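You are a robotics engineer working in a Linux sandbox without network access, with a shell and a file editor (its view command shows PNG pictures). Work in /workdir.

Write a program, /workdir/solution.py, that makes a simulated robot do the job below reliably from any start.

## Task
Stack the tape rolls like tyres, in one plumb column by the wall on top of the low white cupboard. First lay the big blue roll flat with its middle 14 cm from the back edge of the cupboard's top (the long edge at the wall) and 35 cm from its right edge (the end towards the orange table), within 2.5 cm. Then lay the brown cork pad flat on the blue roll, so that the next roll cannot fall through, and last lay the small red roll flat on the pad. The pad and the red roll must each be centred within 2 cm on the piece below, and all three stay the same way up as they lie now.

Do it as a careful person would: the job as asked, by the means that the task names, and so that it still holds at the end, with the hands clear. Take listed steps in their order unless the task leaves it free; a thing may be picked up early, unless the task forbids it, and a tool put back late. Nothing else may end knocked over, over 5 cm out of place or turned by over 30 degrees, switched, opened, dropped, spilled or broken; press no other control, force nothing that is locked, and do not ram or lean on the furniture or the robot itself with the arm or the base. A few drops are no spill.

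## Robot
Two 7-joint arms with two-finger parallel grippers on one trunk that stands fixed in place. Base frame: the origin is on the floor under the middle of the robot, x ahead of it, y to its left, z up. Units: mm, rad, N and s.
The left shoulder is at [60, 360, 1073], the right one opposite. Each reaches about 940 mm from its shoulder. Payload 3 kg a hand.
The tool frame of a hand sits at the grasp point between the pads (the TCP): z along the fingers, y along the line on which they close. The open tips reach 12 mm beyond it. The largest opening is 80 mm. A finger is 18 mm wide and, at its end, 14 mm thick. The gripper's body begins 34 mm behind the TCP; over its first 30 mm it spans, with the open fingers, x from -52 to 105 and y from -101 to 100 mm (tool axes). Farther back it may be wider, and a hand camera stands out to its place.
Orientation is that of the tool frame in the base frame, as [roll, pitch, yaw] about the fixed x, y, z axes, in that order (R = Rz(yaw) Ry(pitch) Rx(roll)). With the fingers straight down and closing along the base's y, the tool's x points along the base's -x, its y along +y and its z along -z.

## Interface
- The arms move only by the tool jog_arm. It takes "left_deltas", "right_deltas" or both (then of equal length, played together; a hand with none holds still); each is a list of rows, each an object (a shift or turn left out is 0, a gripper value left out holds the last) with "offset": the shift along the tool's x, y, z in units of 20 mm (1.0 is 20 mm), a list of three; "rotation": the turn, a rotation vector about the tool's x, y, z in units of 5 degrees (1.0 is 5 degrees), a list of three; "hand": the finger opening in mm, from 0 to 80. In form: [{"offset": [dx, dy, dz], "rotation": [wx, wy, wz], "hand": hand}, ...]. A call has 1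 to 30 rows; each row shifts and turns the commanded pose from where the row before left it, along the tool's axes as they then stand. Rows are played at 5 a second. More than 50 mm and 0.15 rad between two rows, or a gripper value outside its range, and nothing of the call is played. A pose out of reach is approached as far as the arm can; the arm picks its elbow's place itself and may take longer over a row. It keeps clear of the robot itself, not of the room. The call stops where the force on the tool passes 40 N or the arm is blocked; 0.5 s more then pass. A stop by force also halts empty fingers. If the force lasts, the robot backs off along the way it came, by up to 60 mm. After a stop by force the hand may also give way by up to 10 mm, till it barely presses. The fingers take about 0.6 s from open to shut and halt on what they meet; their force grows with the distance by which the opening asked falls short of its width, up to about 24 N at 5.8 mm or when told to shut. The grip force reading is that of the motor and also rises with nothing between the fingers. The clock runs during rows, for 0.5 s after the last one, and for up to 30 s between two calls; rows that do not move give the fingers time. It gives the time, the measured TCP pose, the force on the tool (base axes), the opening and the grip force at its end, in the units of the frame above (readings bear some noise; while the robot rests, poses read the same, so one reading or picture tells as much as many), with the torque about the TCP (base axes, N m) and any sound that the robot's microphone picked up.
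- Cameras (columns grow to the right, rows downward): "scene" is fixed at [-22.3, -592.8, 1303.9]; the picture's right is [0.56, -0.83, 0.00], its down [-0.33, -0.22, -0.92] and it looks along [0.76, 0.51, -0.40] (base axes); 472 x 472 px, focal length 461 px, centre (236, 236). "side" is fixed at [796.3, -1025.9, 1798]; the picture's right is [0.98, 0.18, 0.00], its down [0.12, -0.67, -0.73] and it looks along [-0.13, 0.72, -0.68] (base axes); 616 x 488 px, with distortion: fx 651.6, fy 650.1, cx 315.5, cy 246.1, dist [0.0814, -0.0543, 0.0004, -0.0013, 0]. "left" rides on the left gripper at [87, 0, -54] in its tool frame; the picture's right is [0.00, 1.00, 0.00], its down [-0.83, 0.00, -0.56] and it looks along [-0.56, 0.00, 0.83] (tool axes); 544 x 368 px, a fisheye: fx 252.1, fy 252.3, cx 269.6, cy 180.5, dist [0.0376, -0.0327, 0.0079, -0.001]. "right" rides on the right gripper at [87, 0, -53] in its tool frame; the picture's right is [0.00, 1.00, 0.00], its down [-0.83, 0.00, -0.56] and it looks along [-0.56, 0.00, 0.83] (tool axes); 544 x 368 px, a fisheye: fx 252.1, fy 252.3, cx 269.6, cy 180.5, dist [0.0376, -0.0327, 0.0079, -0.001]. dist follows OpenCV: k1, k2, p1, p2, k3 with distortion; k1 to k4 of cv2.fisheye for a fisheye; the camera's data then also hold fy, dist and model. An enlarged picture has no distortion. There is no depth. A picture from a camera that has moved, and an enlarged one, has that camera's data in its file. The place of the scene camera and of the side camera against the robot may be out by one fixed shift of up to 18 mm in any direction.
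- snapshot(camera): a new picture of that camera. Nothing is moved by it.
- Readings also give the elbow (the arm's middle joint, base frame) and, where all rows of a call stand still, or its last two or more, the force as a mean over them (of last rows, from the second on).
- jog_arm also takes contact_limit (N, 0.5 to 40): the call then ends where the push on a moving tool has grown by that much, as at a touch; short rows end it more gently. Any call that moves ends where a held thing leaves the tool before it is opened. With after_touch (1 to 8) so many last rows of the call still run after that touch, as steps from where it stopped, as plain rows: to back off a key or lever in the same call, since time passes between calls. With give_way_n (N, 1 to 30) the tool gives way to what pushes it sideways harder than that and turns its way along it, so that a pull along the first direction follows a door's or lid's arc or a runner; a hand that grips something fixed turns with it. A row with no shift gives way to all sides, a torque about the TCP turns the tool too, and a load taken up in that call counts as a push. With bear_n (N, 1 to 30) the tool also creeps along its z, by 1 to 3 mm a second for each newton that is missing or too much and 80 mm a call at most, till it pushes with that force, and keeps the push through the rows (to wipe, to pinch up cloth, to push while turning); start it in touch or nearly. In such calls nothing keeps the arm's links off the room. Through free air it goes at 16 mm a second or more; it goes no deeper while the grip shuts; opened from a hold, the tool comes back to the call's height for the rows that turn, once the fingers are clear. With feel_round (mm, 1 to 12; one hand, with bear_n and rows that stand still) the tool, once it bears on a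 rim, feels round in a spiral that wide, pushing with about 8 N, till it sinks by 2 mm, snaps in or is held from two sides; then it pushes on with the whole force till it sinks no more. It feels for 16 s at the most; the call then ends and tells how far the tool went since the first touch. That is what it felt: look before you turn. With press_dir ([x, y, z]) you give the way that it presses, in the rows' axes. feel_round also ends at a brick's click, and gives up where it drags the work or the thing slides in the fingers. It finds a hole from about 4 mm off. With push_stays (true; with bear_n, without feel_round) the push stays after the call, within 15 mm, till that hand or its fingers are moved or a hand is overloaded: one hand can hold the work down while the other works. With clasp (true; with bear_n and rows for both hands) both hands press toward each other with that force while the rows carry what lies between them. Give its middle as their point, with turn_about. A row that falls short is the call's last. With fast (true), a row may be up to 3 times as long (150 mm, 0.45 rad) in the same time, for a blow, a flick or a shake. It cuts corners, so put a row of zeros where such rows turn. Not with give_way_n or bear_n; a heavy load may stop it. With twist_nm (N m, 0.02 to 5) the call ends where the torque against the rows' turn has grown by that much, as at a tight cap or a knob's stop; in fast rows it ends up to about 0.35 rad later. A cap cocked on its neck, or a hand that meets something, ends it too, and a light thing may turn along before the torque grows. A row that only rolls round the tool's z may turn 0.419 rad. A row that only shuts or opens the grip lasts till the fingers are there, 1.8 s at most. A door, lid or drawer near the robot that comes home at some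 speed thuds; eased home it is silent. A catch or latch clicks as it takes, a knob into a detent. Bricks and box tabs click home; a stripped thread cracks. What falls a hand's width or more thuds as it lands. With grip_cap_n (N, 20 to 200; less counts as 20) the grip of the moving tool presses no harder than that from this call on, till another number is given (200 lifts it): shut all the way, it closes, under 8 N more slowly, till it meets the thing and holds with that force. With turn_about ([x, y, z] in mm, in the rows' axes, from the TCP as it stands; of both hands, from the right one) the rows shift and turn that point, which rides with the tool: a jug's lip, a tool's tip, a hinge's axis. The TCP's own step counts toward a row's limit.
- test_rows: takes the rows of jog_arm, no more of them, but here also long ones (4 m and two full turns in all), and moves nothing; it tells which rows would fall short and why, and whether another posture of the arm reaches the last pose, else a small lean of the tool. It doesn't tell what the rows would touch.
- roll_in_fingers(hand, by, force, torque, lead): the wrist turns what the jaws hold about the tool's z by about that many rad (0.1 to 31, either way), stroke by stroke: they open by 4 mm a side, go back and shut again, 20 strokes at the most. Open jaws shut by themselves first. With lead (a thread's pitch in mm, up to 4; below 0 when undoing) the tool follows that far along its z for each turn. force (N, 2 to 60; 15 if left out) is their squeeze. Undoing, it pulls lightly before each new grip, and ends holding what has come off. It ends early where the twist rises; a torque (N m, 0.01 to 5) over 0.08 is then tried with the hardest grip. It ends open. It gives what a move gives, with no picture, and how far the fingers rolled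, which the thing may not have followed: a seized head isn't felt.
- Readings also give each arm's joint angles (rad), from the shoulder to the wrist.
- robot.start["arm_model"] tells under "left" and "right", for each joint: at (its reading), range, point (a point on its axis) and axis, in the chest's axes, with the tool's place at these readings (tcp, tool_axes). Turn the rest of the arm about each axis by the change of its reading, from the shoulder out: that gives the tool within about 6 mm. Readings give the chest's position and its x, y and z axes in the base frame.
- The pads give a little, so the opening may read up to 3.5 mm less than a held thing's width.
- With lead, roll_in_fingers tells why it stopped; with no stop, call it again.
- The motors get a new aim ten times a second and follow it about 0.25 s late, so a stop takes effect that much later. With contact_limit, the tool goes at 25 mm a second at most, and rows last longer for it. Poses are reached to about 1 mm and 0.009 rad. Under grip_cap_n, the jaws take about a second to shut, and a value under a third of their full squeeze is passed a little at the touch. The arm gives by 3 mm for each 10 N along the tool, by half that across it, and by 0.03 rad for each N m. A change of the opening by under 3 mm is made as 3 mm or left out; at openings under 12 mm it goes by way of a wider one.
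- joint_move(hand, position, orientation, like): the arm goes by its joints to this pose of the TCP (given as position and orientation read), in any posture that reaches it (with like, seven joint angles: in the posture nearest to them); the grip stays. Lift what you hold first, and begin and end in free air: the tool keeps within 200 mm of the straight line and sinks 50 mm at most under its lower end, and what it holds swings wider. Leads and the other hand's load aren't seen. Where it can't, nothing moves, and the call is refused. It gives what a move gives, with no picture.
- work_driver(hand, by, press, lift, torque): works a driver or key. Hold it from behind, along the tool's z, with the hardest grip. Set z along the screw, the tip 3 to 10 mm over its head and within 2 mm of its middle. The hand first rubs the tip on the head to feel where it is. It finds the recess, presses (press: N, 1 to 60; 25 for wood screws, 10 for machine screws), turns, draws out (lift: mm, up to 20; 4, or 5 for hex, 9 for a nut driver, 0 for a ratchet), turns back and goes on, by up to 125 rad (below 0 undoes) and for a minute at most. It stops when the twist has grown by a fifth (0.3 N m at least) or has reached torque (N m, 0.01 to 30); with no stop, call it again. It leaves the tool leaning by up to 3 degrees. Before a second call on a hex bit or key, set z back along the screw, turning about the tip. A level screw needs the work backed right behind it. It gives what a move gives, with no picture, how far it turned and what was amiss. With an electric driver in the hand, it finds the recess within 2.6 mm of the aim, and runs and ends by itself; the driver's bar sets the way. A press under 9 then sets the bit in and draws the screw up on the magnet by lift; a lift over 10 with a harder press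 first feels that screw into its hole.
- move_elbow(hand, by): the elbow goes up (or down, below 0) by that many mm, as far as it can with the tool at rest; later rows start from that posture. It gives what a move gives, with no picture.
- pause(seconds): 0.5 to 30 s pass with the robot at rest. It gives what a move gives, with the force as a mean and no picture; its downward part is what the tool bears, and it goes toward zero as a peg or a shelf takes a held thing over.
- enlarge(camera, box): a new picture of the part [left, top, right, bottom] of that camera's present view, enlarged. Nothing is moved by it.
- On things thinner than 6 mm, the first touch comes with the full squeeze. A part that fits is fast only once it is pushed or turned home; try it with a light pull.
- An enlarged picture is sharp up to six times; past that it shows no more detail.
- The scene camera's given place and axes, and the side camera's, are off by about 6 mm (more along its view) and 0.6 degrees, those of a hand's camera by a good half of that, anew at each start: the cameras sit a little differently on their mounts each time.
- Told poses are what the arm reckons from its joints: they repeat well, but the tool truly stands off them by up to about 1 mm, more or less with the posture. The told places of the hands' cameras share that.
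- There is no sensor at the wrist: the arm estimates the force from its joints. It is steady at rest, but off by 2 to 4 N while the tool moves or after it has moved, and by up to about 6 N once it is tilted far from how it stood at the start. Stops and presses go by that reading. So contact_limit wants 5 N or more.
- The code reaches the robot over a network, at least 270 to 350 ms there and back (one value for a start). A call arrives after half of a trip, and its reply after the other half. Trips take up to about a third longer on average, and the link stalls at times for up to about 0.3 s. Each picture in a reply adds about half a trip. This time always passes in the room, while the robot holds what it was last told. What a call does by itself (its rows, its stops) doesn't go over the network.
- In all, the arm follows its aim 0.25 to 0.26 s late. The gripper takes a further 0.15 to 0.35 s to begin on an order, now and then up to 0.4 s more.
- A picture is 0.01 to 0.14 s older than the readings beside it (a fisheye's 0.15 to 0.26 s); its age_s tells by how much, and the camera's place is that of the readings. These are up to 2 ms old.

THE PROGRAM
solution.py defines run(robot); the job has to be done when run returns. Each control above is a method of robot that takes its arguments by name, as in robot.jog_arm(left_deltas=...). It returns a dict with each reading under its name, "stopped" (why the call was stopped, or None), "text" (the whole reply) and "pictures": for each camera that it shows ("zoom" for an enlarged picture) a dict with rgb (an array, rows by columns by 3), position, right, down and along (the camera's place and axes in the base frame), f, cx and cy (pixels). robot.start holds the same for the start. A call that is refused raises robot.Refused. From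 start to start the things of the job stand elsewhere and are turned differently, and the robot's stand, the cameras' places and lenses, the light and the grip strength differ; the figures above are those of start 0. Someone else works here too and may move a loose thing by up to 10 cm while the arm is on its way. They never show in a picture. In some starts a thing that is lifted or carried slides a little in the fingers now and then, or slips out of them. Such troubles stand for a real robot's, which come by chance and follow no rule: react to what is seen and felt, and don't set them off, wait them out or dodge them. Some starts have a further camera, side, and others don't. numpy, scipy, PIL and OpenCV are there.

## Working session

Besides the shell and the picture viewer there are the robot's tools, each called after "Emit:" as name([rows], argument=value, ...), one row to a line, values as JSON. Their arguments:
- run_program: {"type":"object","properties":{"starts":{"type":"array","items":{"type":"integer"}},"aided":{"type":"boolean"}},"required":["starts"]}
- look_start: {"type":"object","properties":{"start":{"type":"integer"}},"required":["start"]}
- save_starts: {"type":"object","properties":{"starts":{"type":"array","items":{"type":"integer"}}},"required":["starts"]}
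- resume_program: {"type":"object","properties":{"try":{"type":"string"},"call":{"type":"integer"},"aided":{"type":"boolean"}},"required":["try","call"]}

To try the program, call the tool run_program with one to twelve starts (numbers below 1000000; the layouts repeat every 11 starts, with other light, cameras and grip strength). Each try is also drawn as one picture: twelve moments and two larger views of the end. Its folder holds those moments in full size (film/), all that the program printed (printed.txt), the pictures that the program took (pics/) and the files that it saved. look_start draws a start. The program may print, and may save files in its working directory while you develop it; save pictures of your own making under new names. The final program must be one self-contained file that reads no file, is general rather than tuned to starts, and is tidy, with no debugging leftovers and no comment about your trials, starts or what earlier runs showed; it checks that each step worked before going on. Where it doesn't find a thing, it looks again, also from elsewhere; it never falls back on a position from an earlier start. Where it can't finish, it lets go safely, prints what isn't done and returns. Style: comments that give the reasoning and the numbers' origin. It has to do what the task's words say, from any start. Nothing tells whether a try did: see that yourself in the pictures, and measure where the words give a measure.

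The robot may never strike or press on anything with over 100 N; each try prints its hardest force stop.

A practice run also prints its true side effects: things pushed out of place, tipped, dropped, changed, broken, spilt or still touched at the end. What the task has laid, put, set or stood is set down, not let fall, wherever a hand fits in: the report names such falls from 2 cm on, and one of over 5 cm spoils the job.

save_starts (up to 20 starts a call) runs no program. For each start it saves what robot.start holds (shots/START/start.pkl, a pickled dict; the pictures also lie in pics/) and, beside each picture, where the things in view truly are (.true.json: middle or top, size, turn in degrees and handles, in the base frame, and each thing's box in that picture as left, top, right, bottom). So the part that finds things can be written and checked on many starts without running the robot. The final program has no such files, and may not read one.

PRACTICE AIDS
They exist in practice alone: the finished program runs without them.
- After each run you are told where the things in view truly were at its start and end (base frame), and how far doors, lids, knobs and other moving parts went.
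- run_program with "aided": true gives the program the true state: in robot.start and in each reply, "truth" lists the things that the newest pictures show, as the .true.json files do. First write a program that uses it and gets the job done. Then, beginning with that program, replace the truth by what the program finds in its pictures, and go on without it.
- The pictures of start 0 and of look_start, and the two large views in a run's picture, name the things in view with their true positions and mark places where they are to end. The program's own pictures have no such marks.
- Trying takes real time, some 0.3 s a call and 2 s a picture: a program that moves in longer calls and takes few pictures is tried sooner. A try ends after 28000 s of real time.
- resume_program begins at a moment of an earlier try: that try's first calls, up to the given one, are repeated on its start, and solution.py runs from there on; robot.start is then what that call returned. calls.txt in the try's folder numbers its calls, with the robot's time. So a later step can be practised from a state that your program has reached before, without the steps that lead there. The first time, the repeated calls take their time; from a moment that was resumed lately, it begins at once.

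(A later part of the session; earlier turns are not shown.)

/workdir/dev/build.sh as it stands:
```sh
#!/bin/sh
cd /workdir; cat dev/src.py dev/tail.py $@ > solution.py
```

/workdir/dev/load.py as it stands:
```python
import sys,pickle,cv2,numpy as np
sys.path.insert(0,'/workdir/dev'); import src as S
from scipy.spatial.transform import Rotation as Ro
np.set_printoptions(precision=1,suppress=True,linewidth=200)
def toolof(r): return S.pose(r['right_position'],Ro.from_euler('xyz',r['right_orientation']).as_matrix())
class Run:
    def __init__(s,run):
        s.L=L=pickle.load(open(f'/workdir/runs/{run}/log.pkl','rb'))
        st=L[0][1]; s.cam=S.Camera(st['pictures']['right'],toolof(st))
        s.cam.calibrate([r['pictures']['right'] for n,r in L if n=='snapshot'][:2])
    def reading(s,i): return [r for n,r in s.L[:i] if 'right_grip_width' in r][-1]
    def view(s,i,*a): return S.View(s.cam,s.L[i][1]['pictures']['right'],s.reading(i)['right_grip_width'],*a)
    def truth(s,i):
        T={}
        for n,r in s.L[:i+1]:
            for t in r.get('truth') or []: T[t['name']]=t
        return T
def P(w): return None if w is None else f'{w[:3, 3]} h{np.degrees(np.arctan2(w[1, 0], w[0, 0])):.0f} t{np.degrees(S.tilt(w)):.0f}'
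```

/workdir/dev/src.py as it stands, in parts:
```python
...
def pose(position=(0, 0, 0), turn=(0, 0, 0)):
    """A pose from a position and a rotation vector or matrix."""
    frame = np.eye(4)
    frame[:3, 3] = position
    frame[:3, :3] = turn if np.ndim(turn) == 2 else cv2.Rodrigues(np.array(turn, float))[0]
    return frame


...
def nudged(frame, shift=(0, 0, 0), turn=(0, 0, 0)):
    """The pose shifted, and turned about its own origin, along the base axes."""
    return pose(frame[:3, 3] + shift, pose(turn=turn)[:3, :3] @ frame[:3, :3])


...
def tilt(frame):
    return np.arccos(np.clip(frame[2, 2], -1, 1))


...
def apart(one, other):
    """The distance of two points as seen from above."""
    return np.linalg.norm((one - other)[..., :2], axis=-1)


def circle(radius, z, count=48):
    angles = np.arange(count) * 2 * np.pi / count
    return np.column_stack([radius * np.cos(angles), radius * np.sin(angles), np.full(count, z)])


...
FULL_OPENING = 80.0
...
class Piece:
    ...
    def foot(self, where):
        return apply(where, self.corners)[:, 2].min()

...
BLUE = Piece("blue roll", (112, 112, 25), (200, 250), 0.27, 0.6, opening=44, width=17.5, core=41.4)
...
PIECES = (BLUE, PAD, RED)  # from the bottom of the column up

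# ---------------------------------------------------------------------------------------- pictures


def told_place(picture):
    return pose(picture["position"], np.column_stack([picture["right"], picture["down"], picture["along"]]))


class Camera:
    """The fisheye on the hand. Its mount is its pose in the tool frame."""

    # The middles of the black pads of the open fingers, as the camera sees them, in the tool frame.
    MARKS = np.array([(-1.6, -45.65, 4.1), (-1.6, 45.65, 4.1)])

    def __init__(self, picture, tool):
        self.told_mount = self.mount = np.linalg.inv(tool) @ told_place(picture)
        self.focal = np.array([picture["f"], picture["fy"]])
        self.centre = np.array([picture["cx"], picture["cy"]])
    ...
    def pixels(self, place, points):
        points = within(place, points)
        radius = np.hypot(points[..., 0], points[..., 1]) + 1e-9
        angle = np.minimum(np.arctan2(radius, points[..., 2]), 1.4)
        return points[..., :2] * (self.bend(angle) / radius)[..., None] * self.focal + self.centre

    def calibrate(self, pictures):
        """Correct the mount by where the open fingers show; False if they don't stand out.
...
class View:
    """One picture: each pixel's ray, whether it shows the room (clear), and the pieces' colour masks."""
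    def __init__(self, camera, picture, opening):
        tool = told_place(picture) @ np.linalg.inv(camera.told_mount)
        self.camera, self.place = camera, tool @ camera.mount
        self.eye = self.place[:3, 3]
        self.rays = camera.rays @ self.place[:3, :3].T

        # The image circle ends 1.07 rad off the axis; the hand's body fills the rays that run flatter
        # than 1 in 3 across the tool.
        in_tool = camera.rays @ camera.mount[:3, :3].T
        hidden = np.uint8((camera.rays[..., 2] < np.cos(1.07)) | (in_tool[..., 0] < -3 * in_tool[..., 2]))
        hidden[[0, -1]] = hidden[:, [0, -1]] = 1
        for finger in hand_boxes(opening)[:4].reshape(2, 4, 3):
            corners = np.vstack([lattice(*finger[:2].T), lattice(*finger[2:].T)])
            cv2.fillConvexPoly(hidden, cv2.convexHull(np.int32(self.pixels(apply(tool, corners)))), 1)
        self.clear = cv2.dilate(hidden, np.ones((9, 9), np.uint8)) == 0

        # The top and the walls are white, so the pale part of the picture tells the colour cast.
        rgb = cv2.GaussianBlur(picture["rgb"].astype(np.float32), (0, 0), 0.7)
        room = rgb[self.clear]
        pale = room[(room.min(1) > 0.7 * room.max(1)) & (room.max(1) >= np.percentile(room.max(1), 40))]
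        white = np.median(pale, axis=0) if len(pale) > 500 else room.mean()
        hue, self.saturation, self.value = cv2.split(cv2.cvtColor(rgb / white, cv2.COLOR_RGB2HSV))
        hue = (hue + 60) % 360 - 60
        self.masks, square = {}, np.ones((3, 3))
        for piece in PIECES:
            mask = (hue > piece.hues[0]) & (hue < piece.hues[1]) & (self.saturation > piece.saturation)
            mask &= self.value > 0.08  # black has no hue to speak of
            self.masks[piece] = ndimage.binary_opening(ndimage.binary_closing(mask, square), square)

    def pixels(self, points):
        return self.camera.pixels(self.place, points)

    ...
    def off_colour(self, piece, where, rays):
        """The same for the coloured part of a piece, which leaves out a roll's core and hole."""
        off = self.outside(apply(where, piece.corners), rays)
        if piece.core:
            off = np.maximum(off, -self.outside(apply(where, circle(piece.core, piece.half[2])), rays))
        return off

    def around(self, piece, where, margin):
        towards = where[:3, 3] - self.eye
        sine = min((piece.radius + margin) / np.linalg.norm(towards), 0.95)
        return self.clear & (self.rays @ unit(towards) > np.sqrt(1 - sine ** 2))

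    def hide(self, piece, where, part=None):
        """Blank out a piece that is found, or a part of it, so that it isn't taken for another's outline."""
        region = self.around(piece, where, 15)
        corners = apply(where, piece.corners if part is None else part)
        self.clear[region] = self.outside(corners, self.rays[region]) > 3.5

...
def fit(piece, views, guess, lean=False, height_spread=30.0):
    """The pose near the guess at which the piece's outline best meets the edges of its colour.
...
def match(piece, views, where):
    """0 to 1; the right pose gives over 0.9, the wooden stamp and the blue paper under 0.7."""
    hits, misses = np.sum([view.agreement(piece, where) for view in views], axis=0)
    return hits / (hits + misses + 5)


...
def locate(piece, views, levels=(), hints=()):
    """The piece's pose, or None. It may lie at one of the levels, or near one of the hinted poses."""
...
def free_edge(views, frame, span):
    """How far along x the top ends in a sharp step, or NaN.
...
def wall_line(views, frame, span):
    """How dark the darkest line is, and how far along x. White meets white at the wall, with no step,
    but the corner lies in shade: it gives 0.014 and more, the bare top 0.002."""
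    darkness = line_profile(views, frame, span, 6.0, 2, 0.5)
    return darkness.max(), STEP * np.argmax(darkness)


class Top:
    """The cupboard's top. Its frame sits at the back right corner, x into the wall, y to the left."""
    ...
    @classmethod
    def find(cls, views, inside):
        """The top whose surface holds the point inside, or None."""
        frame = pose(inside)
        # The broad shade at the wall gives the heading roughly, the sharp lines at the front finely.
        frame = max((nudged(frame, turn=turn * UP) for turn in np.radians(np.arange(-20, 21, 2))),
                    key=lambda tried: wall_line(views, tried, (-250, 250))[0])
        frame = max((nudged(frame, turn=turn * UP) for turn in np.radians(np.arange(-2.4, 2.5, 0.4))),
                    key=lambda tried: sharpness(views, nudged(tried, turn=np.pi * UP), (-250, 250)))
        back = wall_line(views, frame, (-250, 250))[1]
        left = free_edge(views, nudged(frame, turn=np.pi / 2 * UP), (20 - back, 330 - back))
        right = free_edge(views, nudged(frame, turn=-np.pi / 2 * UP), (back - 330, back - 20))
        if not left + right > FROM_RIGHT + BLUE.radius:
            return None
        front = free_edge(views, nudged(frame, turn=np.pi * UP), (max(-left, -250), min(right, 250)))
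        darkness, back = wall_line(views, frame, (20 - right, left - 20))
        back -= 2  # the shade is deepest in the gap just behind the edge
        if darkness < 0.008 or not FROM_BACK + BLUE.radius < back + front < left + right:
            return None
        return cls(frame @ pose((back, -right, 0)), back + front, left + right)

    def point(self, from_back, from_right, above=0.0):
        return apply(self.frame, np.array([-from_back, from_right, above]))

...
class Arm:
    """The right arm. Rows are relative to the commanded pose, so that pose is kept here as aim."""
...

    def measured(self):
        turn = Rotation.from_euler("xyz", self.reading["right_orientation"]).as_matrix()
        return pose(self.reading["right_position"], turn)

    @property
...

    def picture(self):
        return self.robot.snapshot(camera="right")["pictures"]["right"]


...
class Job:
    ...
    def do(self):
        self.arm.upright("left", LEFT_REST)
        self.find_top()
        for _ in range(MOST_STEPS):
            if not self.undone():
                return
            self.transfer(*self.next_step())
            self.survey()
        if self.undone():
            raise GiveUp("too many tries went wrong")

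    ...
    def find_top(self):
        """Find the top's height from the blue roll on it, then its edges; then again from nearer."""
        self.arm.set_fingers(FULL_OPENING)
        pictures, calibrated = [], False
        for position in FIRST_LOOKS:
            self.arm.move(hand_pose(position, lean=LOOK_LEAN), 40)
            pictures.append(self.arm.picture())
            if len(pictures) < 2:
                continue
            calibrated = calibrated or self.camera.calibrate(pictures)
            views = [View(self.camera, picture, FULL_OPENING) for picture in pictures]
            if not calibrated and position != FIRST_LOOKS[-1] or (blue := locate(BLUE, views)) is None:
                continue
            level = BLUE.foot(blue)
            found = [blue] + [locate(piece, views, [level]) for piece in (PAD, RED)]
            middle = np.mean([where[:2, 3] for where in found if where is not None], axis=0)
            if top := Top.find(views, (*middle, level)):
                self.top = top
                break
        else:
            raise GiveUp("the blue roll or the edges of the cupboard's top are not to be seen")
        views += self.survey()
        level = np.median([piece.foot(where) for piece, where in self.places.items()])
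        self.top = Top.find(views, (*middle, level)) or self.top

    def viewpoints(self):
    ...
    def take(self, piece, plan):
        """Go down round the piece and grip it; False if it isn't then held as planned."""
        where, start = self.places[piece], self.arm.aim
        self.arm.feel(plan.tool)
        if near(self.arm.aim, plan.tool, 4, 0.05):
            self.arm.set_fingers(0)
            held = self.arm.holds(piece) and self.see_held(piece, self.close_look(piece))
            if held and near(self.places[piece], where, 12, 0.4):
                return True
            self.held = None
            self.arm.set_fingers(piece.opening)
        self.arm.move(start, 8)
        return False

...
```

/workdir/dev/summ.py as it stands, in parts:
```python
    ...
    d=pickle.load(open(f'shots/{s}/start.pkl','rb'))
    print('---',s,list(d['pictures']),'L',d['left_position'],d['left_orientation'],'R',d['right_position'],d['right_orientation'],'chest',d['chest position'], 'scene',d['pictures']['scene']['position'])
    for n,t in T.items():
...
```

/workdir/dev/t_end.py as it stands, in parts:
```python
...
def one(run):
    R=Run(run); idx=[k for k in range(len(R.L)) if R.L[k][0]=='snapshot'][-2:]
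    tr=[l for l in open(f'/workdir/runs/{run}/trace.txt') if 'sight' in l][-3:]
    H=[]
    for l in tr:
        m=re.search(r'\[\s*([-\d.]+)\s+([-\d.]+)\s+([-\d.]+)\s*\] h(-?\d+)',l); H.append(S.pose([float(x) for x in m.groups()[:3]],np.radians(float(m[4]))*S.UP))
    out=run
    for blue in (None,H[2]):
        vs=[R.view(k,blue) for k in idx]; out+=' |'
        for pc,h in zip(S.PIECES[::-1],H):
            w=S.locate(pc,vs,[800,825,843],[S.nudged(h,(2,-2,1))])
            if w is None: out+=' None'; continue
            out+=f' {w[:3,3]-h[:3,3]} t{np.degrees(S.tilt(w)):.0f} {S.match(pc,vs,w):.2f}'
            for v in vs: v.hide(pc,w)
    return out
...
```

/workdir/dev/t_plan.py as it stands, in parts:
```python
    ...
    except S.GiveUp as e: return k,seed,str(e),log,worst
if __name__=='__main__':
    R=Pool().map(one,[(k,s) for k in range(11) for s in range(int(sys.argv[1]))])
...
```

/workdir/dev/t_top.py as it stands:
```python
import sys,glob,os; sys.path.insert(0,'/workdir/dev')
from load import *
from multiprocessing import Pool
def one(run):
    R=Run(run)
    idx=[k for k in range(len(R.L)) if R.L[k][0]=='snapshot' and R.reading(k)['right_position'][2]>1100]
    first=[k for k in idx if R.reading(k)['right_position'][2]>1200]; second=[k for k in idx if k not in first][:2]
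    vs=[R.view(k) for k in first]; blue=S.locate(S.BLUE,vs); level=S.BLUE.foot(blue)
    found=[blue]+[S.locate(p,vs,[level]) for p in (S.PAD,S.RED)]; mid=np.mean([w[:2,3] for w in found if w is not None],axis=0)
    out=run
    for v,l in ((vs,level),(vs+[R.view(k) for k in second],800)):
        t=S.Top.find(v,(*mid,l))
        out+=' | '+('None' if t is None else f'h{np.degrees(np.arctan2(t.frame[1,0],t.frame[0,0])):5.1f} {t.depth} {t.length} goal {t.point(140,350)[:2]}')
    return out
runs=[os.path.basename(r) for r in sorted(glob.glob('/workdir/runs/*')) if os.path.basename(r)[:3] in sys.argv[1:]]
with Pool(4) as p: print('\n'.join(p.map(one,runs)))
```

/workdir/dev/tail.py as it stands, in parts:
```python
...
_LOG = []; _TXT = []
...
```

View /tmp/a.png

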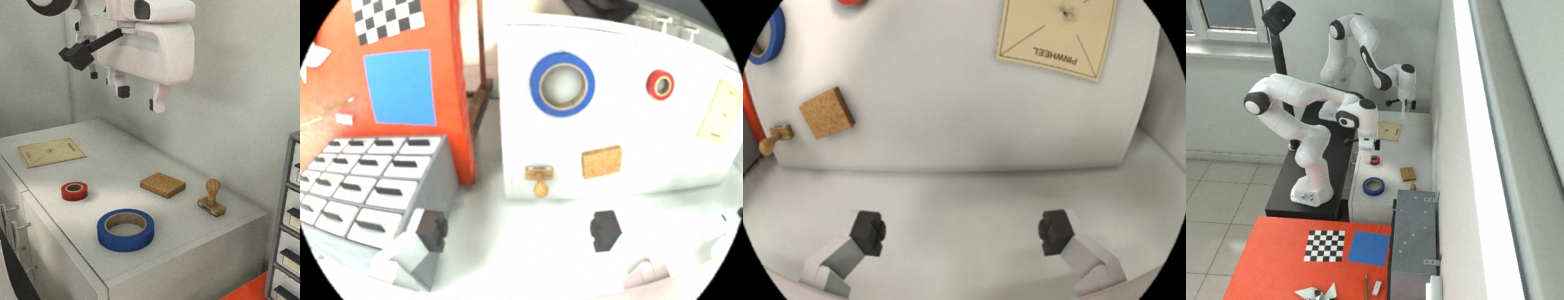

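```bash
cd /workdir; python3 - <<'E'
import pickle,cv2,numpy as np,glob
rows=[]
src=[(d.split('/')[1],pickle.load(open(d,'rb'))) for d in glob.glob('shots/*/start.pkl')]
src+=[(d.split('start')[1].split('/')[0],pickle.load(open(d,'rb'))[0][1]) for d in glob.glob('runs/01[35]_start*/log.pkl')]
for n,s in src:
    for c in ('left','right'):
        g=s['pictures'][c]['rgb'][:300,100:440].mean(2)
        rows.append((int(np.percentile(g,70)),int(np.percentile(g,95)),n,c[0],round(float(np.mean(g>250)),2)))
rows.sort(); print(len(rows)); print(rows[:8]); print(rows[-14:]); print(np.percentile([r[0] for r in rows],[5,25,50,75,95]))
ims=[]
for r in rows[:4]+rows[-4:]:
    s=dict(src)[r[2]]; ims.append(cv2.resize(s['pictures'][{'l':'left','r':'right'}[r[3]]]['rgb'],None,fx=.65,fy=.65,interpolation=cv2.INTER_AREA))
cv2.imwrite('/tmp/a.png',cv2.cvtColor(np.vstack([np.hstack(ims[:4]),np.hstack(ims[4:])]),cv2.COLOR_RGB2BGR))
E
```

```text
126
[(98, 132, '201', 'r', 0.0), (109, 119, '203', 'l', 0.0), (109, 150, '3', 'r', 0.0), (112, 124, '64', 'l', 0.0), (119, 157, '206', 'r', 0.0), (125, 144, '11', 'l', 0.0), (128, 153, '68', 'r', 0.0), (130, 168, '1', 'r', 0.0)]
[(189, 196, '61', 'l', 0.0), (189, 208, '202', 'r', 0.0), (189, 223, '58', 'r', 0.0), (190, 207, '202', 'l', 0.0), (190, 213, '15', 'l', 0.0), (194, 212, '56', 'l', 0.0), (199, 226, '211', 'r', 0.0), (199, 241, '204', 'r', 0.0), (205, 253, '63', 'r', 0.07), (206, 211, '19', 'l', 0.0), (210, 227, '204', 'l', 0.0), (213, 232, '71', 'r', 0.0), (215, 227, '75', 'l', 0.0), (254, 255, '74', 'r', 0.47)]
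[128.5 148.  164.5 176.  199. ]
```

View /tmp/a.png

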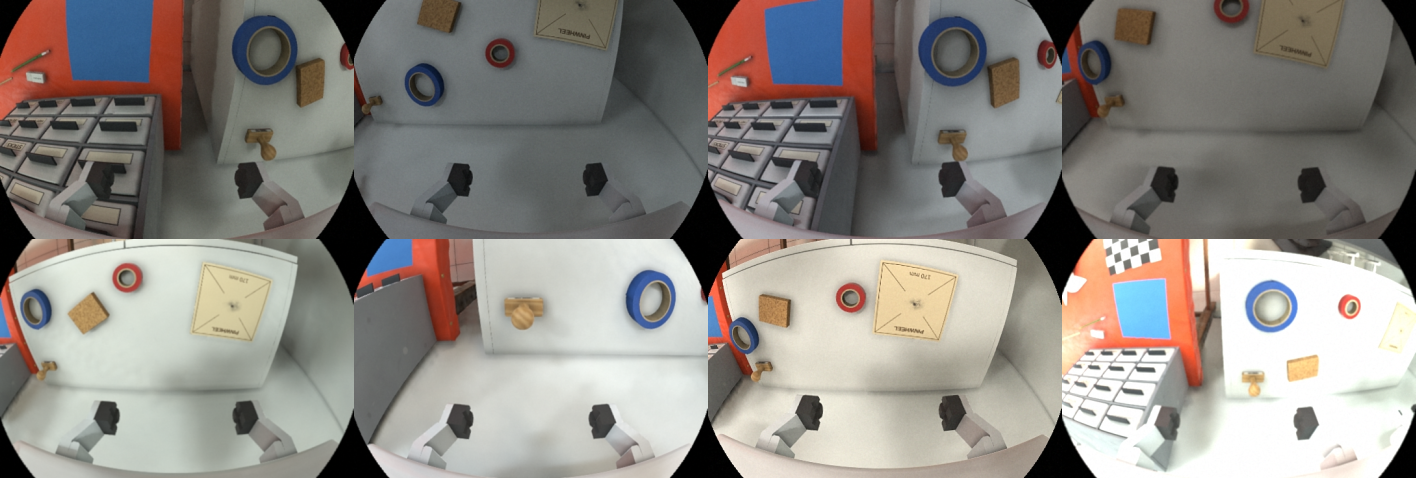

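```bash
cd /workdir; python3 - <<'E'
import sys,glob; sys.path.insert(0,'dev')
from load import *
r=Run('015_start74'); idx=[i for i,(n,_) in enumerate(r.L) if n=='snapshot']
pics=[r.L[i][1]['pictures']['right'] for i in idx]
T={S.BLUE:S.pose((346,-351,812.5)),S.PAD:S.pose((519,-239,809),np.radians(-76)*S.UP),S.RED:S.pose((328,-148,809.5))}
tiles=[]
for p in pics:
    v=S.View(r.cam,p,80); row=[]
    rgb=cv2.GaussianBlur(p['rgb'].astype(np.float32),(0,0),.7); h,s,_=cv2.split(cv2.cvtColor(rgb/255,cv2.COLOR_RGB2HSV)); h=(h+60)%360-60
    o=[]
    for pc,w in T.items():
        w2=S.fit(pc,[v],w,height_spread=1); reg=v.around(pc,w2,15); ins=np.zeros_like(reg); ins[reg]=v.off_colour(pc,w2,v.rays[reg])<-2.5
        if ins.sum(): o.append(f"{pc.name[:3]} m{S.match(pc,[v],w2):.2f} h{np.percentile(h[ins],[3,50,97]).round()} s{np.percentile(s[ins]*100,[3,50]).round()}")
    print(*o)
    x,y=v.pixels(T[S.PAD][:3,3]).astype(int); im=p['rgb'].copy(); im2=im.copy(); im2[v.masks[S.PAD]]=(0,160,0)
    tiles.append(cv2.resize(np.vstack([i[y-40:y+40,x-45:x+45] for i in (im,im2)]),None,fx=2.5,fy=2.5,interpolation=cv2.INTER_NEAREST))
cv2.imwrite('/tmp/a.png',cv2.cvtColor(np.hstack(tiles),cv2.COLOR_RGB2BGR))
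E
```

```text
blu m0.98 h[219. 220. 220.] s[52. 56.] cor m0.98 h[34. 36. 40.] s[44. 47.] red m0.95 h[4. 5. 7.] s[52. 60.]
blu m0.98 h[218. 219. 220.] s[48. 57.] cor m0.98 h[33. 34. 36.] s[45. 49.] red m0.94 h[4. 5. 8.] s[54. 58.]
blu m0.98 h[218. 220. 220.] s[49. 54.] cor m0.52 h[37. 42. 48.] s[38. 43.] red m0.78 h[ 5.  6. 11.] s[44. 50.]
blu m0.98 h[219. 220. 220.] s[53. 56.] cor m0.93 h[35. 38. 43.] s[41. 45.] red m0.87 h[4. 5. 6.] s[56. 62.]
blu m0.97 h[218. 219. 220.] s[49. 57.] cor m0.97 h[34. 35. 40.] s[43. 47.] red m0.88 h[4. 5. 9.] s[51. 56.]
```

View /tmp/a.png

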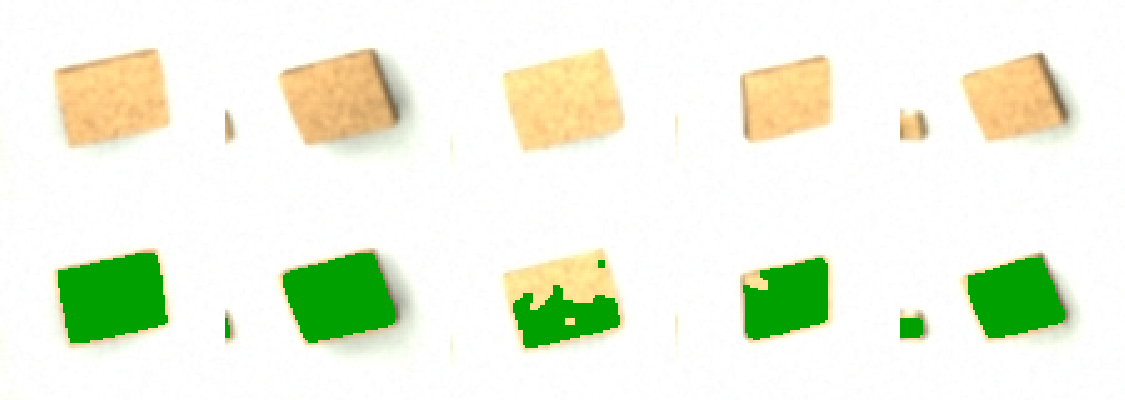

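```bash
cd /workdir; python3 - <<'E'
s=open('dev/src.py').read()
def rep(a,b,n=1):
    global s
    assert s.count(a)==n,(a,s.count(a)); s=s.replace(a,b)
rep('''        rgb = cv2.GaussianBlur(picture["rgb"].astype(np.float32), (0, 0), 0.7)
        room = rgb[self.clear]
''','''        rgb = cv2.GaussianBlur(picture["rgb"].astype(np.float32), (0, 0), 0.7)
        room = rgb[self.clear]
''')
rep('''        hue, self.saturation, self.value = cv2.split(cv2.cvtColor(rgb / white, cv2.COLOR_RGB2HSV))
''','''        # Overexposure cuts off red first and turns brown yellow. In cork and wood, red is to green
        # as the root of green to blue, which restores it.
        red, green, blue = cv2.split(rgb / white)
        red = np.where(rgb[..., 0] > 245, np.maximum(red, green * np.sqrt(green / (blue + 0.01))), red)
        hue, self.saturation, self.value = cv2.split(cv2.cvtColor(cv2.merge([red, green, blue]), cv2.COLOR_RGB2HSV))
''')
rep('''    def find(cls, views, inside):
        """The top whose surface holds the point inside, or None."""
''','''    def find(cls, views, wall_views, inside):
        """The top whose surface holds the point inside, or None. The wall's foot is sought in wall_views."""
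''')
rep("key=lambda tried: wall_line(views, tried, (-250, 250))[0])","key=lambda tried: wall_line(wall_views, tried, (-250, 250))[0])")
rep("back = wall_line(views, frame, (-250, 250))[1]","back = wall_line(wall_views, frame, (-250, 250))[1]")
rep("darkness, back = wall_line(views, frame,","darkness, back = wall_line(wall_views, frame,")
rep('''    def measured(self):
        turn = Rotation.from_euler("xyz", self.reading["right_orientation"]).as_matrix()
        return pose(self.reading["right_position"], turn)
''','''    def measured(self, hand="right"):
        turn = Rotation.from_euler("xyz", self.reading[f"{hand}_orientation"]).as_matrix()
        return pose(self.reading[f"{hand}_position"], turn)
''')
rep('''    def picture(self):
        return self.robot.snapshot(camera="right")["pictures"]["right"]
''','''    def picture(self, hand="right"):
        return self.robot.snapshot(camera=hand)["pictures"][hand]
''')
rep("            if top := Top.find(views, (*middle, level)):","            if top := self.outline(views, (*middle, level)):")
rep("        self.top = Top.find(views, (*middle, level)) or self.top\n",'''        self.top = self.outline(views, (*middle, level)) or self.top

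    def outline(self, views, inside):
        """The top, or None. Overexposed views lose the shade at the wall; the left hand's camera may show it."""
        if top := Top.find(views, views, inside):
            return top
        picture = self.arm.picture("left")
        camera = Camera(picture, self.arm.measured("left"))
        camera.calibrate([picture])
        return Top.find(views, [View(camera, picture, FULL_OPENING)], inside)
''')
rep('"""The fisheye on the hand. Its mount','"""The fisheye on a hand. Its mount')
open('dev/src.py','w').write(s)
E
awk 'length>120' dev/src.py
sed -i 's/Top.find(\([a-zA-Z_\[:0-9]*\]*\), *(/Top.find(\1, \1, (/' dev/t_top.py; grep -n "Top.find" dev/*.py | grep -v "src"
cat > dev/x_cam.py <<'E'


# degrades the right camera's pictures
_picture = Arm.picture; _mode = {}
def picture(self, hand="right"):
    p = dict(_picture(self, hand))
    if hand == "right":
        rgb = p["rgb"].astype(np.float32); rng = np.random.default_rng(len(_LOG))
        if not _mode:
            _mode.update(MODES(int(abs(self.robot.start["right_position"][0]) * 10)))
            _mode["gain"] = _mode["white"] / np.percentile(rgb[:300, 100:440].mean(2), 70); print("mode", _mode)
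        if _mode.get("blur"): rgb = cv2.GaussianBlur(rgb, (0, 0), _mode["blur"])
        rgb = rgb * _mode["gain"] * np.array(_mode.get("cast", (1, 1, 1))) + rng.normal(0, _mode.get("noise", 1), rgb.shape)
        p["rgb"] = np.clip(rgb, 0, 255).astype(np.uint8)
        _LOG[-1] = (_LOG[-1][0], {**_LOG[-1][1], "pictures": {"right": p}})
    return p
Arm.picture = picture
E
echo 'MODES = lambda k: dict(white=(270, 300, 330)[k % 3])' > dev/m_bright.py; sh dev/build.sh
```

```text
dev/t_by.py:17:    Top.find(V[:2],(*mid,800)); print()
dev/t_by.py:21:    top=Top.find(V,(*mid,800))
dev/t_off.py:16:    top=Top.find(V[:2],(*mid,level)); t2=time.time(); g=np.array(T['cupboard top']['top'])+[58,-50,0]
dev/t_off.py:21:    t3=time.time(); top=Top.find(V,(*mid,level)); P=top.bystanders(V[2:]); t4=time.time()
dev/t_top.py:12:        t=S.Top.find(v,(*mid,l))sed: -e expression #1, char 58: unterminated 's' command
```

Emit:
run_program(starts=[74], aided=true)

```text
start 74: the program ran to its end; ended at 149 s after 85 calls; force stops 0; side effects: none; picture: runs/017_start74/film.png
truly, at the start (base frame, mm): masking tape middle [346.0, -351.0, 812.0], turned -88.0 degrees; cupboard top top [448.0, -60.0, 800.0], turned -90.0 degrees; cork pad middle [519.0, -239.0, 809.0], turned -76.0 degrees; insulating tape middle [328.0, -148.0, 809.0], turned -131.0 degrees; square plywood template middle [375.0, 130.0, 802.0], turned -97.0 degrees; top left parts cabinet drawer middle [551.0, -644.0, 1008.0], slid to 0.0 (shut 0.0, open 125.0); rubber stamp middle [548.0, -380.0, 839.0], turned -90.0 degrees; second left parts cabinet drawer middle [551.0, -644.0, 935.0], slid to 0.0 (shut 0.0, open 125.0); third left parts cabinet drawer middle [551.0, -644.0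, 862.0], slid to 0.0 (shut 0.0, open 125.0); top second parts cabinet drawer middle [551.0, -741.0, 1008.0], slid to 0.0 (shut 0.0, open 125.0); second second parts cabinet drawer middle [551.0, -741.0, 935.0], slid to 0.0 (shut 0.0, open 125.0); blue paper square middle [360.0, -690.0, 760.0], its own corners [[283.0, -598.0, 760.0], [268.0, -767.0, 761.0], [437.0, -782.0, 761.0], [452.0, -613.0, 760.0]], 100% lying open; bottom left parts cabinet drawer middle [551.0, -644.0, 789.0], slid to 0.0 (shut 0.0, open 125.0)
truly, at the end (base frame, mm): masking tape middle [510.0, -112.0, 812.0], turned -65.0 degrees; cupboard top top [448.0, -60.0, 800.0], turned -90.0 degrees; cork pad middle [509.0, -113.0, 834.0], turned -30.0 degrees; insulating tape middle [510.0, -113.0, 852.0], turned -126.0 degrees; rubber stamp middle [548.0, -380.0, 839.0], turned -90.0 degrees; top left parts cabinet drawer middle [551.0, -644.0, 1008.0], slid to 0.0 (shut 0.0, open 125.0); second left parts cabinet drawer middle [551.0, -644.0, 935.0], slid to 0.0 (shut 0.0, open 125.0)
truly, parts that move: top left parts cabinet drawer slides from 0 (shut) to 125 (open) mm: 0 at the start, 0 to 0 on the way, 0 at the end; second left parts cabinet drawer slides from 0 (shut) to 125 (open) mm: 0 at the start, 0 to 0 on the way, 0 at the end; third left parts cabinet drawer slides from 0 (shut) to 125 (open) mm: 0 at the start, 0 to 0 on the way, 0 at the end; top second parts cabinet drawer slides from 0 (shut) to 125 (open) mm: 0 at the start, 0 to 0 on the way, 0 at the end; second second parts cabinet drawer slides from 0 (shut) to 125 (open) mm: 0 at the start, 0 to 0 on the way, 0 at the end; bottom left parts cabinet drawer slides from 0 (shut) to 125 (open) mm: 0 at the start, 0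 to 0 on the way, 0 at the end; right cupboard door turns from 0 (shut) to 108 (open) degrees: 0 at the start, 0 to 0 on the way, 0 at the end
Done: the blue roll, the cork pad and the red roll stand in one column.
steps: ['blue', 'cork', 'red']
```

```bash
cd /workdir; cat > dev/t_stress.py <<'E'
"""offline: perception on logged runs with degraded pictures"""
import sys,re,glob; sys.path.insert(0,'/workdir/dev')
from load import *
from multiprocessing import Pool
MODES={'none':dict(),'b270':dict(white=270),'b320':dict(white=320),'dark':dict(white=75,noise=3),'noise':dict(noise=7),'blur':dict(blur=1.3),
       'warm':dict(cast=(1.12,1,.85)),'cold':dict(cast=(.88,1,1.15)),'bwarm':dict(white=270,cast=(1.08,1,.9)),'bcold':dict(white=270,cast=(.92,1,1.1))}
PC={'blue':S.BLUE,'cork':S.PAD,'red':S.RED}
def one(a):
    run,mode=a; r=Run(run); m=MODES[mode]; rng=np.random.default_rng(1); out=[]; bad=[]
    idx=[i for i,(n,x) in enumerate(r.L) if n=='snapshot' and 'right' in x['pictures']]
    gain=m['white']/np.percentile(r.L[idx[0]][1]['pictures']['right']['rgb'][:300,100:440].mean(2),70) if 'white' in m else 1
    pics={}
    for i in idx:
        p=dict(r.L[i][1]['pictures']['right']); rgb=p['rgb'].astype(np.float32)
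        if 'blur' in m: rgb=cv2.GaussianBlur(rgb,(0,0),m['blur'])
        p['rgb']=np.clip(rgb*gain*np.array(m.get('cast',(1,1,1)))+rng.normal(0,m.get('noise',.01),rgb.shape),0,255).astype(np.uint8); pics[i]=p
    st=r.L[0][1]; cam=S.Camera(st['pictures']['right'],toolof(st))
    if not cam.calibrate([pics[i] for i in idx[:2]]): bad.append('calib')
    view=lambda i:S.View(cam,pics[i],r.reading(i)['right_grip_width'])
    txt=open(f'/workdir/runs/{run}/trace.txt').read().split('\n')
    goal=np.array(re.search(r'goal \[(.*)\]',[l for l in txt if 'find_top' in l][0]).group(1).split(),float)
    V=[view(i) for i in idx[:2]]; b=S.locate(S.BLUE,V); terr=np.nan
    if b is None: bad.append('blue0')
    else:
        f=[b]+[S.locate(p,V,[S.BLUE.foot(b)]) for p in (S.PAD,S.RED)]; mid=np.mean([w[:2,3] for w in f if w is not None],axis=0)
        lc=S.Camera(st['pictures']['left'],S.pose(st['left_position'],Ro.from_euler('xyz',st['left_orientation']).as_matrix())); lc.calibrate([st['pictures']['left']]); LV=[S.View(lc,st['pictures']['left'],80)]
        ins=(*mid,S.BLUE.foot(b)); t=S.Top.find(V,V,ins) or S.Top.find(V,LV,ins)
        if t is None: bad.append('top0')
        else:
            terr=S.apart(t.point(140,350),goal)
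            if terr>10: bad.append(f'top{(t.point(140,350)-goal)[:2]} L{t.length} D{t.depth}')
    places={}; last=[]; views=None
    for n,l in enumerate(txt):
        if 'snapshot' in l: last.append(int(l.split()[0])); views=None
        g=re.match(r'  (sight|see_held) \[.*?\] (\w+) \w+ True \[(.*?)\] h(\S+) t(\d+)',l)
        if not g: continue
        pc=PC[g[2]]; ref=S.pose(np.array(g[3].split(),float),float(g[4])*np.pi/180*S.UP); far=pics[last[-1]]['position'][2]>1050
        if views is None:
            views=[view(i) for i in last[-2 if far else -1:]]
            if not far and pc is S.PAD: views[0].hide(S.BLUE,places[S.BLUE],S.circle(S.BLUE.core+1,12.5))
        if g[1]=='sight':
            hints=[places[pc]] if pc in places else []
            w=S.locate(pc,views,list(800+np.cumsum([0]+[q.height for q in S.PIECES[:S.PIECES.index(pc)]])),hints)
        else:
            w=S.fit(pc,views,S.nudged(ref,(1,1,1)),lean=True)
            if S.match(pc,views,w)<S.GOOD_MATCH: w=None
        kind='far' if far else g[1]
        if w is None: bad.append(f'{kind}:{g[2]}@{last[-1]}')
        else:
            e=w[:3,3]-ref[:3,3]; out.append((kind,np.hypot(*e[:2]),abs(e[2]),np.degrees(S.tilt(w))-int(g[5])))
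            if np.hypot(*e[:2])>5 or abs(e[2])>6 or out[-1][3]>6: bad.append(f'{kind}:{g[2]}@{last[-1]} {e} t{out[-1][3]:.0f}')
        places[pc]=ref
        for v in views: v.hide(pc,w if w is not None else ref)
    return run,mode,out,bad,terr
if __name__=='__main__':
    runs=[d.split('/')[-1] for d in sorted(glob.glob('/workdir/runs/'+sys.argv[1]))]
    with Pool() as pool:
      for mode in sys.argv[2:]:
        R=pool.map(one,[(r,mode) for r in runs]); O=[o for x in R for o in x[2]]
        print(mode,'top',np.nanmax([x[4] for x in R]).round(1),*[f"{k} {np.percentile([o[1:] for o in O if o[0]==k],95,axis=0)}" for k in ('far','sight','see_held')],'bad',sum(len(x[3]) for x in R))
        print('    ',' | '.join(x[0][-2:]+' '+', '.join(x[3]) for x in R if x[3])[:700],flush=True)
E
export OMP_NUM_THREADS=1 OPENBLAS_NUM_THREADS=1; time python3 dev/t_stress.py '013_start*' none b270 b320 dark noise blur warm cold bwarm bcold 2>&1 | tail -30
```

```text
none top 2.8 far [0.1 0.2 0. ] sight [0.1 0.1 0. ] see_held [0.1 0.2 0.5] bad 0
     
b270 top 4.1 far [1.  1.7 0. ] sight [0.4 0.5 0. ] see_held [0.5 0.5 0.7] bad 1
     55 top0
b320 top 8.7 far [1.  2.2 0. ] sight [0.7 1.1 0. ] see_held [0.9 0.8 0.8] bad 8
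     55 top0, far:cork@34 [-0.4 -0.6 -1.3] t18 | 56 top0 | 57 top0 | 58 top0 | 61 top0 | 64 top0 | 65 far:red@35 [ 0.8 -0.1 -1.3] t12
dark top 4.0 far [0.4 0.6 0. ] sight [0.3 0.3 0. ] see_held [0.3 0.3 0.5] bad 0
     
noise top 3.9 far [0.4 0.7 0. ] sight [0.2 0.3 0. ] see_held [0.3 0.3 0.5] bad 0
     
blur top 4.0 far [0.6 1.2 0. ] sight [0.4 0.5 0. ] see_held [0.4 0.4 0.7] bad 0
     
warm top 2.8 far [0.3 0.6 0. ] sight [0.4 0.3 0. ] see_held [0.4 0.5 0.6] bad 0
     
cold top 2.8 far [0.3 0.9 0. ] sight [0.3 0.5 0. ] see_held [0.3 0.4 0.5] bad 13
     60 far:cork@12, far:blue@12, sight:blue@16, see_held:blue@21, see_held:blue@23, sight:cork@37, see_held:cork@42, see_held:cork@44, see_held:cork@46, far:cork@56, far:blue@56, far:cork@78 [-166.2 -745.   -21.4] t0, far:blue@78
bwarm top 4.4 far [1.5 2.9 0. ] sight [0.8 0.9 0. ] see_held [0.8 1.  0.8] bad 1
     55 top0
bcold top 5.9 far [1.5 3.5 0. ] sight [1. 1. 0.] see_held [0.8 0.6 0.8] bad 21
     55 top0, far:cork@12, far:cork@34, sight:cork@37 [ 6.  -3.1 -5.7] t0, see_held:cork@42, see_held:cork@44, see_held:cork@46, far:cork@56, far:cork@78 | 56 far:cork@83 [0.5 0.1 2.5] t10 | 58 top0, far:cork@12 [ 1.5 -4.4 -7.8] t0, far:cork@36 [  1.8  -7.  -10.8] t0, see_held:cork@46, far:cork@58, far:cork@80 | 60 far:cork@12 [ 0.3  0.8 -8.1] t0, far:cork@34, sight:cork@37, far:cork@56, far:cork@78 [  8.7  -1.  -16.3] t18
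real	8m41.894s
user	16m5.288s
sys	0m1.291s
```

```bash
cd /workdir; python3 - <<'E'
s=open('dev/src.py').read()
def rep(a,b,n=1):
    global s
    assert s.count(a)==n,(a,s.count(a)); s=s.replace(a,b)
old=s[s.index("        # The top and the walls are white, so the pale"):s.index("        hue = (hue + 60) % 360 - 60")]
new='''        # The top and the walls are white, so the pale part of the picture tells the colour cast.
        rgb = cv2.GaussianBlur(picture["rgb"].astype(np.float32), (0, 0), 0.7)
        room = rgb[self.clear & (rgb.max(2) < BURNT)]
        pale = room[(room.min(1) > 0.62 * room.max(1)) & (room.max(1) >= np.percentile(room.max(1), 40))]
        white = np.median(pale, axis=0) if len(pale) > 500 else room.mean()
        # What is overexposed is made white again. Brown would turn yellow on the way there, but in cork
        # and wood red is to green as the root of green to blue, which restores it.
        ceiling = BURNT / white.max()
        red, green, blue = cv2.split(np.minimum(rgb / white, ceiling))
        red = np.where(red < ceiling, red, np.maximum(red, green * np.sqrt(green / (blue + 0.01))))
        hue, self.saturation, self.value = cv2.split(cv2.cvtColor(cv2.merge([red, green, blue]), cv2.COLOR_RGB2HSV))
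'''
rep(old,new)
rep('''def told_place(picture):''','''def told_place(picture):''')
rep('''# ---------------------------------------------------------------------------------------- pictures

''','''# ---------------------------------------------------------------------------------------- pictures

BURNT = 250  # of 255: a colour channel this bright may be cut off

''')
rep('''    def find(cls, views, wall_views, inside):
        """The top whose surface holds the point inside, or None. The wall's foot is sought in wall_views."""
''','''    def find(cls, views, faint_views, inside):
        """The top whose surface holds the point inside, or None.
        Its back and left edges, which are white on white, are sought in the faint_views."""
''')
s=s.replace("wall_views","faint_views")
rep("left = free_edge(views,","left = free_edge(faint_views,")
rep('"""The top, or None. Overexposed views lose the shade at the wall; the left hand\'s camera may show it."""','"""The top, or None. Overexposed views lose its faint edges; the left hand\'s camera may show them."""')
open('dev/src.py','w').write(s)
E
awk 'length>120' dev/src.py; export OMP_NUM_THREADS=1 OPENBLAS_NUM_THREADS=1; time python3 dev/t_stress.py '013_start*' none b270 b320 cold bwarm bcold 2>&1 | tail -30
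```

```text
none top 2.8 far [0.2 0.3 0. ] sight [0.1 0.1 0. ] see_held [0.2 0.2 0.5] bad 0
     
b270 top 6.8 far [0.5 1.2 0. ] sight [0.3 0.3 0. ] see_held [0.5 0.4 0.6] bad 1
     55 top0
b320 top 8.9 far [1.6 3.2 0. ] sight [0.5 0.5 0. ] see_held [0.7 0.6 0.7] bad 13
     55 top0, far:cork@12 [-0.6 -0.4 -0.9] t16, far:cork@34 [-0.   2.3  8.8] t45, see_held:cork@44 | 57 top0, far:cork@12, far:cork@36, far:cork@58 | 58 top0 | 60 sight:cork@37, see_held:cork@46 | 64 top0 | 65 far:red@12 [ 1.7 -1.1 -5.1] t10
cold top 2.9 far [0.2 0.3 0. ] sight [0.2 0.3 0. ] see_held [0.2 0.2 0.5] bad 0
     
bwarm top 4.9 far [0.6 1.4 0. ] sight [0.4 0.3 0. ] see_held [0.5 0.4 0.6] bad 3
     55 top0 | 58 top0 | 65 far:red@35 [ 0.7 -0.3 -0.8] t10
bcold top 6.8 far [1.3 2.3 0. ] sight [0.4 0.4 0. ] see_held [0.7 0.6 0.7] bad 20
     55 top0, far:cork@12 [0.  0.4 0.1] t12, far:cork@34 [-0.9  0.3  1.2] t13, sight:cork@37, see_held:cork@42, see_held:cork@44, see_held:cork@46, far:cork@56 [ 4.5 -0.1 -6. ] t0 | 57 see_held:cork@46 [ 2.6  0.2 -3.6] t9 | 58 top0, far:cork@12 [ 0.7 -4.1 -6.4] t0, far:cork@36, sight:cork@39, see_held:cork@44, see_held:cork@46, see_held:cork@48, far:cork@58 | 60 far:cork@34 [ 1.  -0.8 -7. ] t0, sight:cork@37, see_held:red@68
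real	5m29.650s
user	10m17.616s
sys	0m1.115s
```

```bash
cd /workdir; python3 - <<'E'
s=open('dev/src.py').read()
def rep(a,b,n=1):
    global s
    assert s.count(a)==n,(a,s.count(a)); s=s.replace(a,b)
old=s[s.index("        # The top and the walls are white, so the pale"):s.index("        hue = (hue + 60) % 360 - 60")]
new='''        # The top and the walls are white, so the pale part of the picture tells the colour cast.
        rgb = cv2.GaussianBlur(picture["rgb"].astype(np.float32), (0, 0), 0.7)
        room = rgb[self.clear]
        pale = room[(room.min(1) > 0.62 * room.max(1)) & (room.max(1) >= np.percentile(room.max(1), 40))]
        white = np.median(pale, axis=0) if len(pale) > 500 else room.mean()
        # Overexposure cuts off red first and turns brown yellow. In cork and wood, red is to green
        # as the root of green to blue, which restores it.
        red, green, blue = cv2.split(rgb / white)
        red = np.where(rgb[..., 0] > 245, np.maximum(red, green * np.sqrt(green / (blue + 0.01))), red)
        hue, self.saturation, self.value = cv2.split(cv2.cvtColor(cv2.merge([red, green, blue]), cv2.COLOR_RGB2HSV))
'''
rep(old,new)
rep('''BURNT = 250  # of 255: a colour channel this bright may be cut off

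''','')
open('dev/src.py','w').write(s)
E
sed -n '/-- pictures/,+6p' dev/src.py; echo 'MODES = lambda k: dict(white=285)' > dev/m_bright.py; sh dev/build.sh dev/m_bright.py dev/x_cam.py
```

```text
# ---------------------------------------------------------------------------------------- pictures


def told_place(picture):
    return pose(picture["position"], np.column_stack([picture["right"], picture["down"], picture["along"]]))
```

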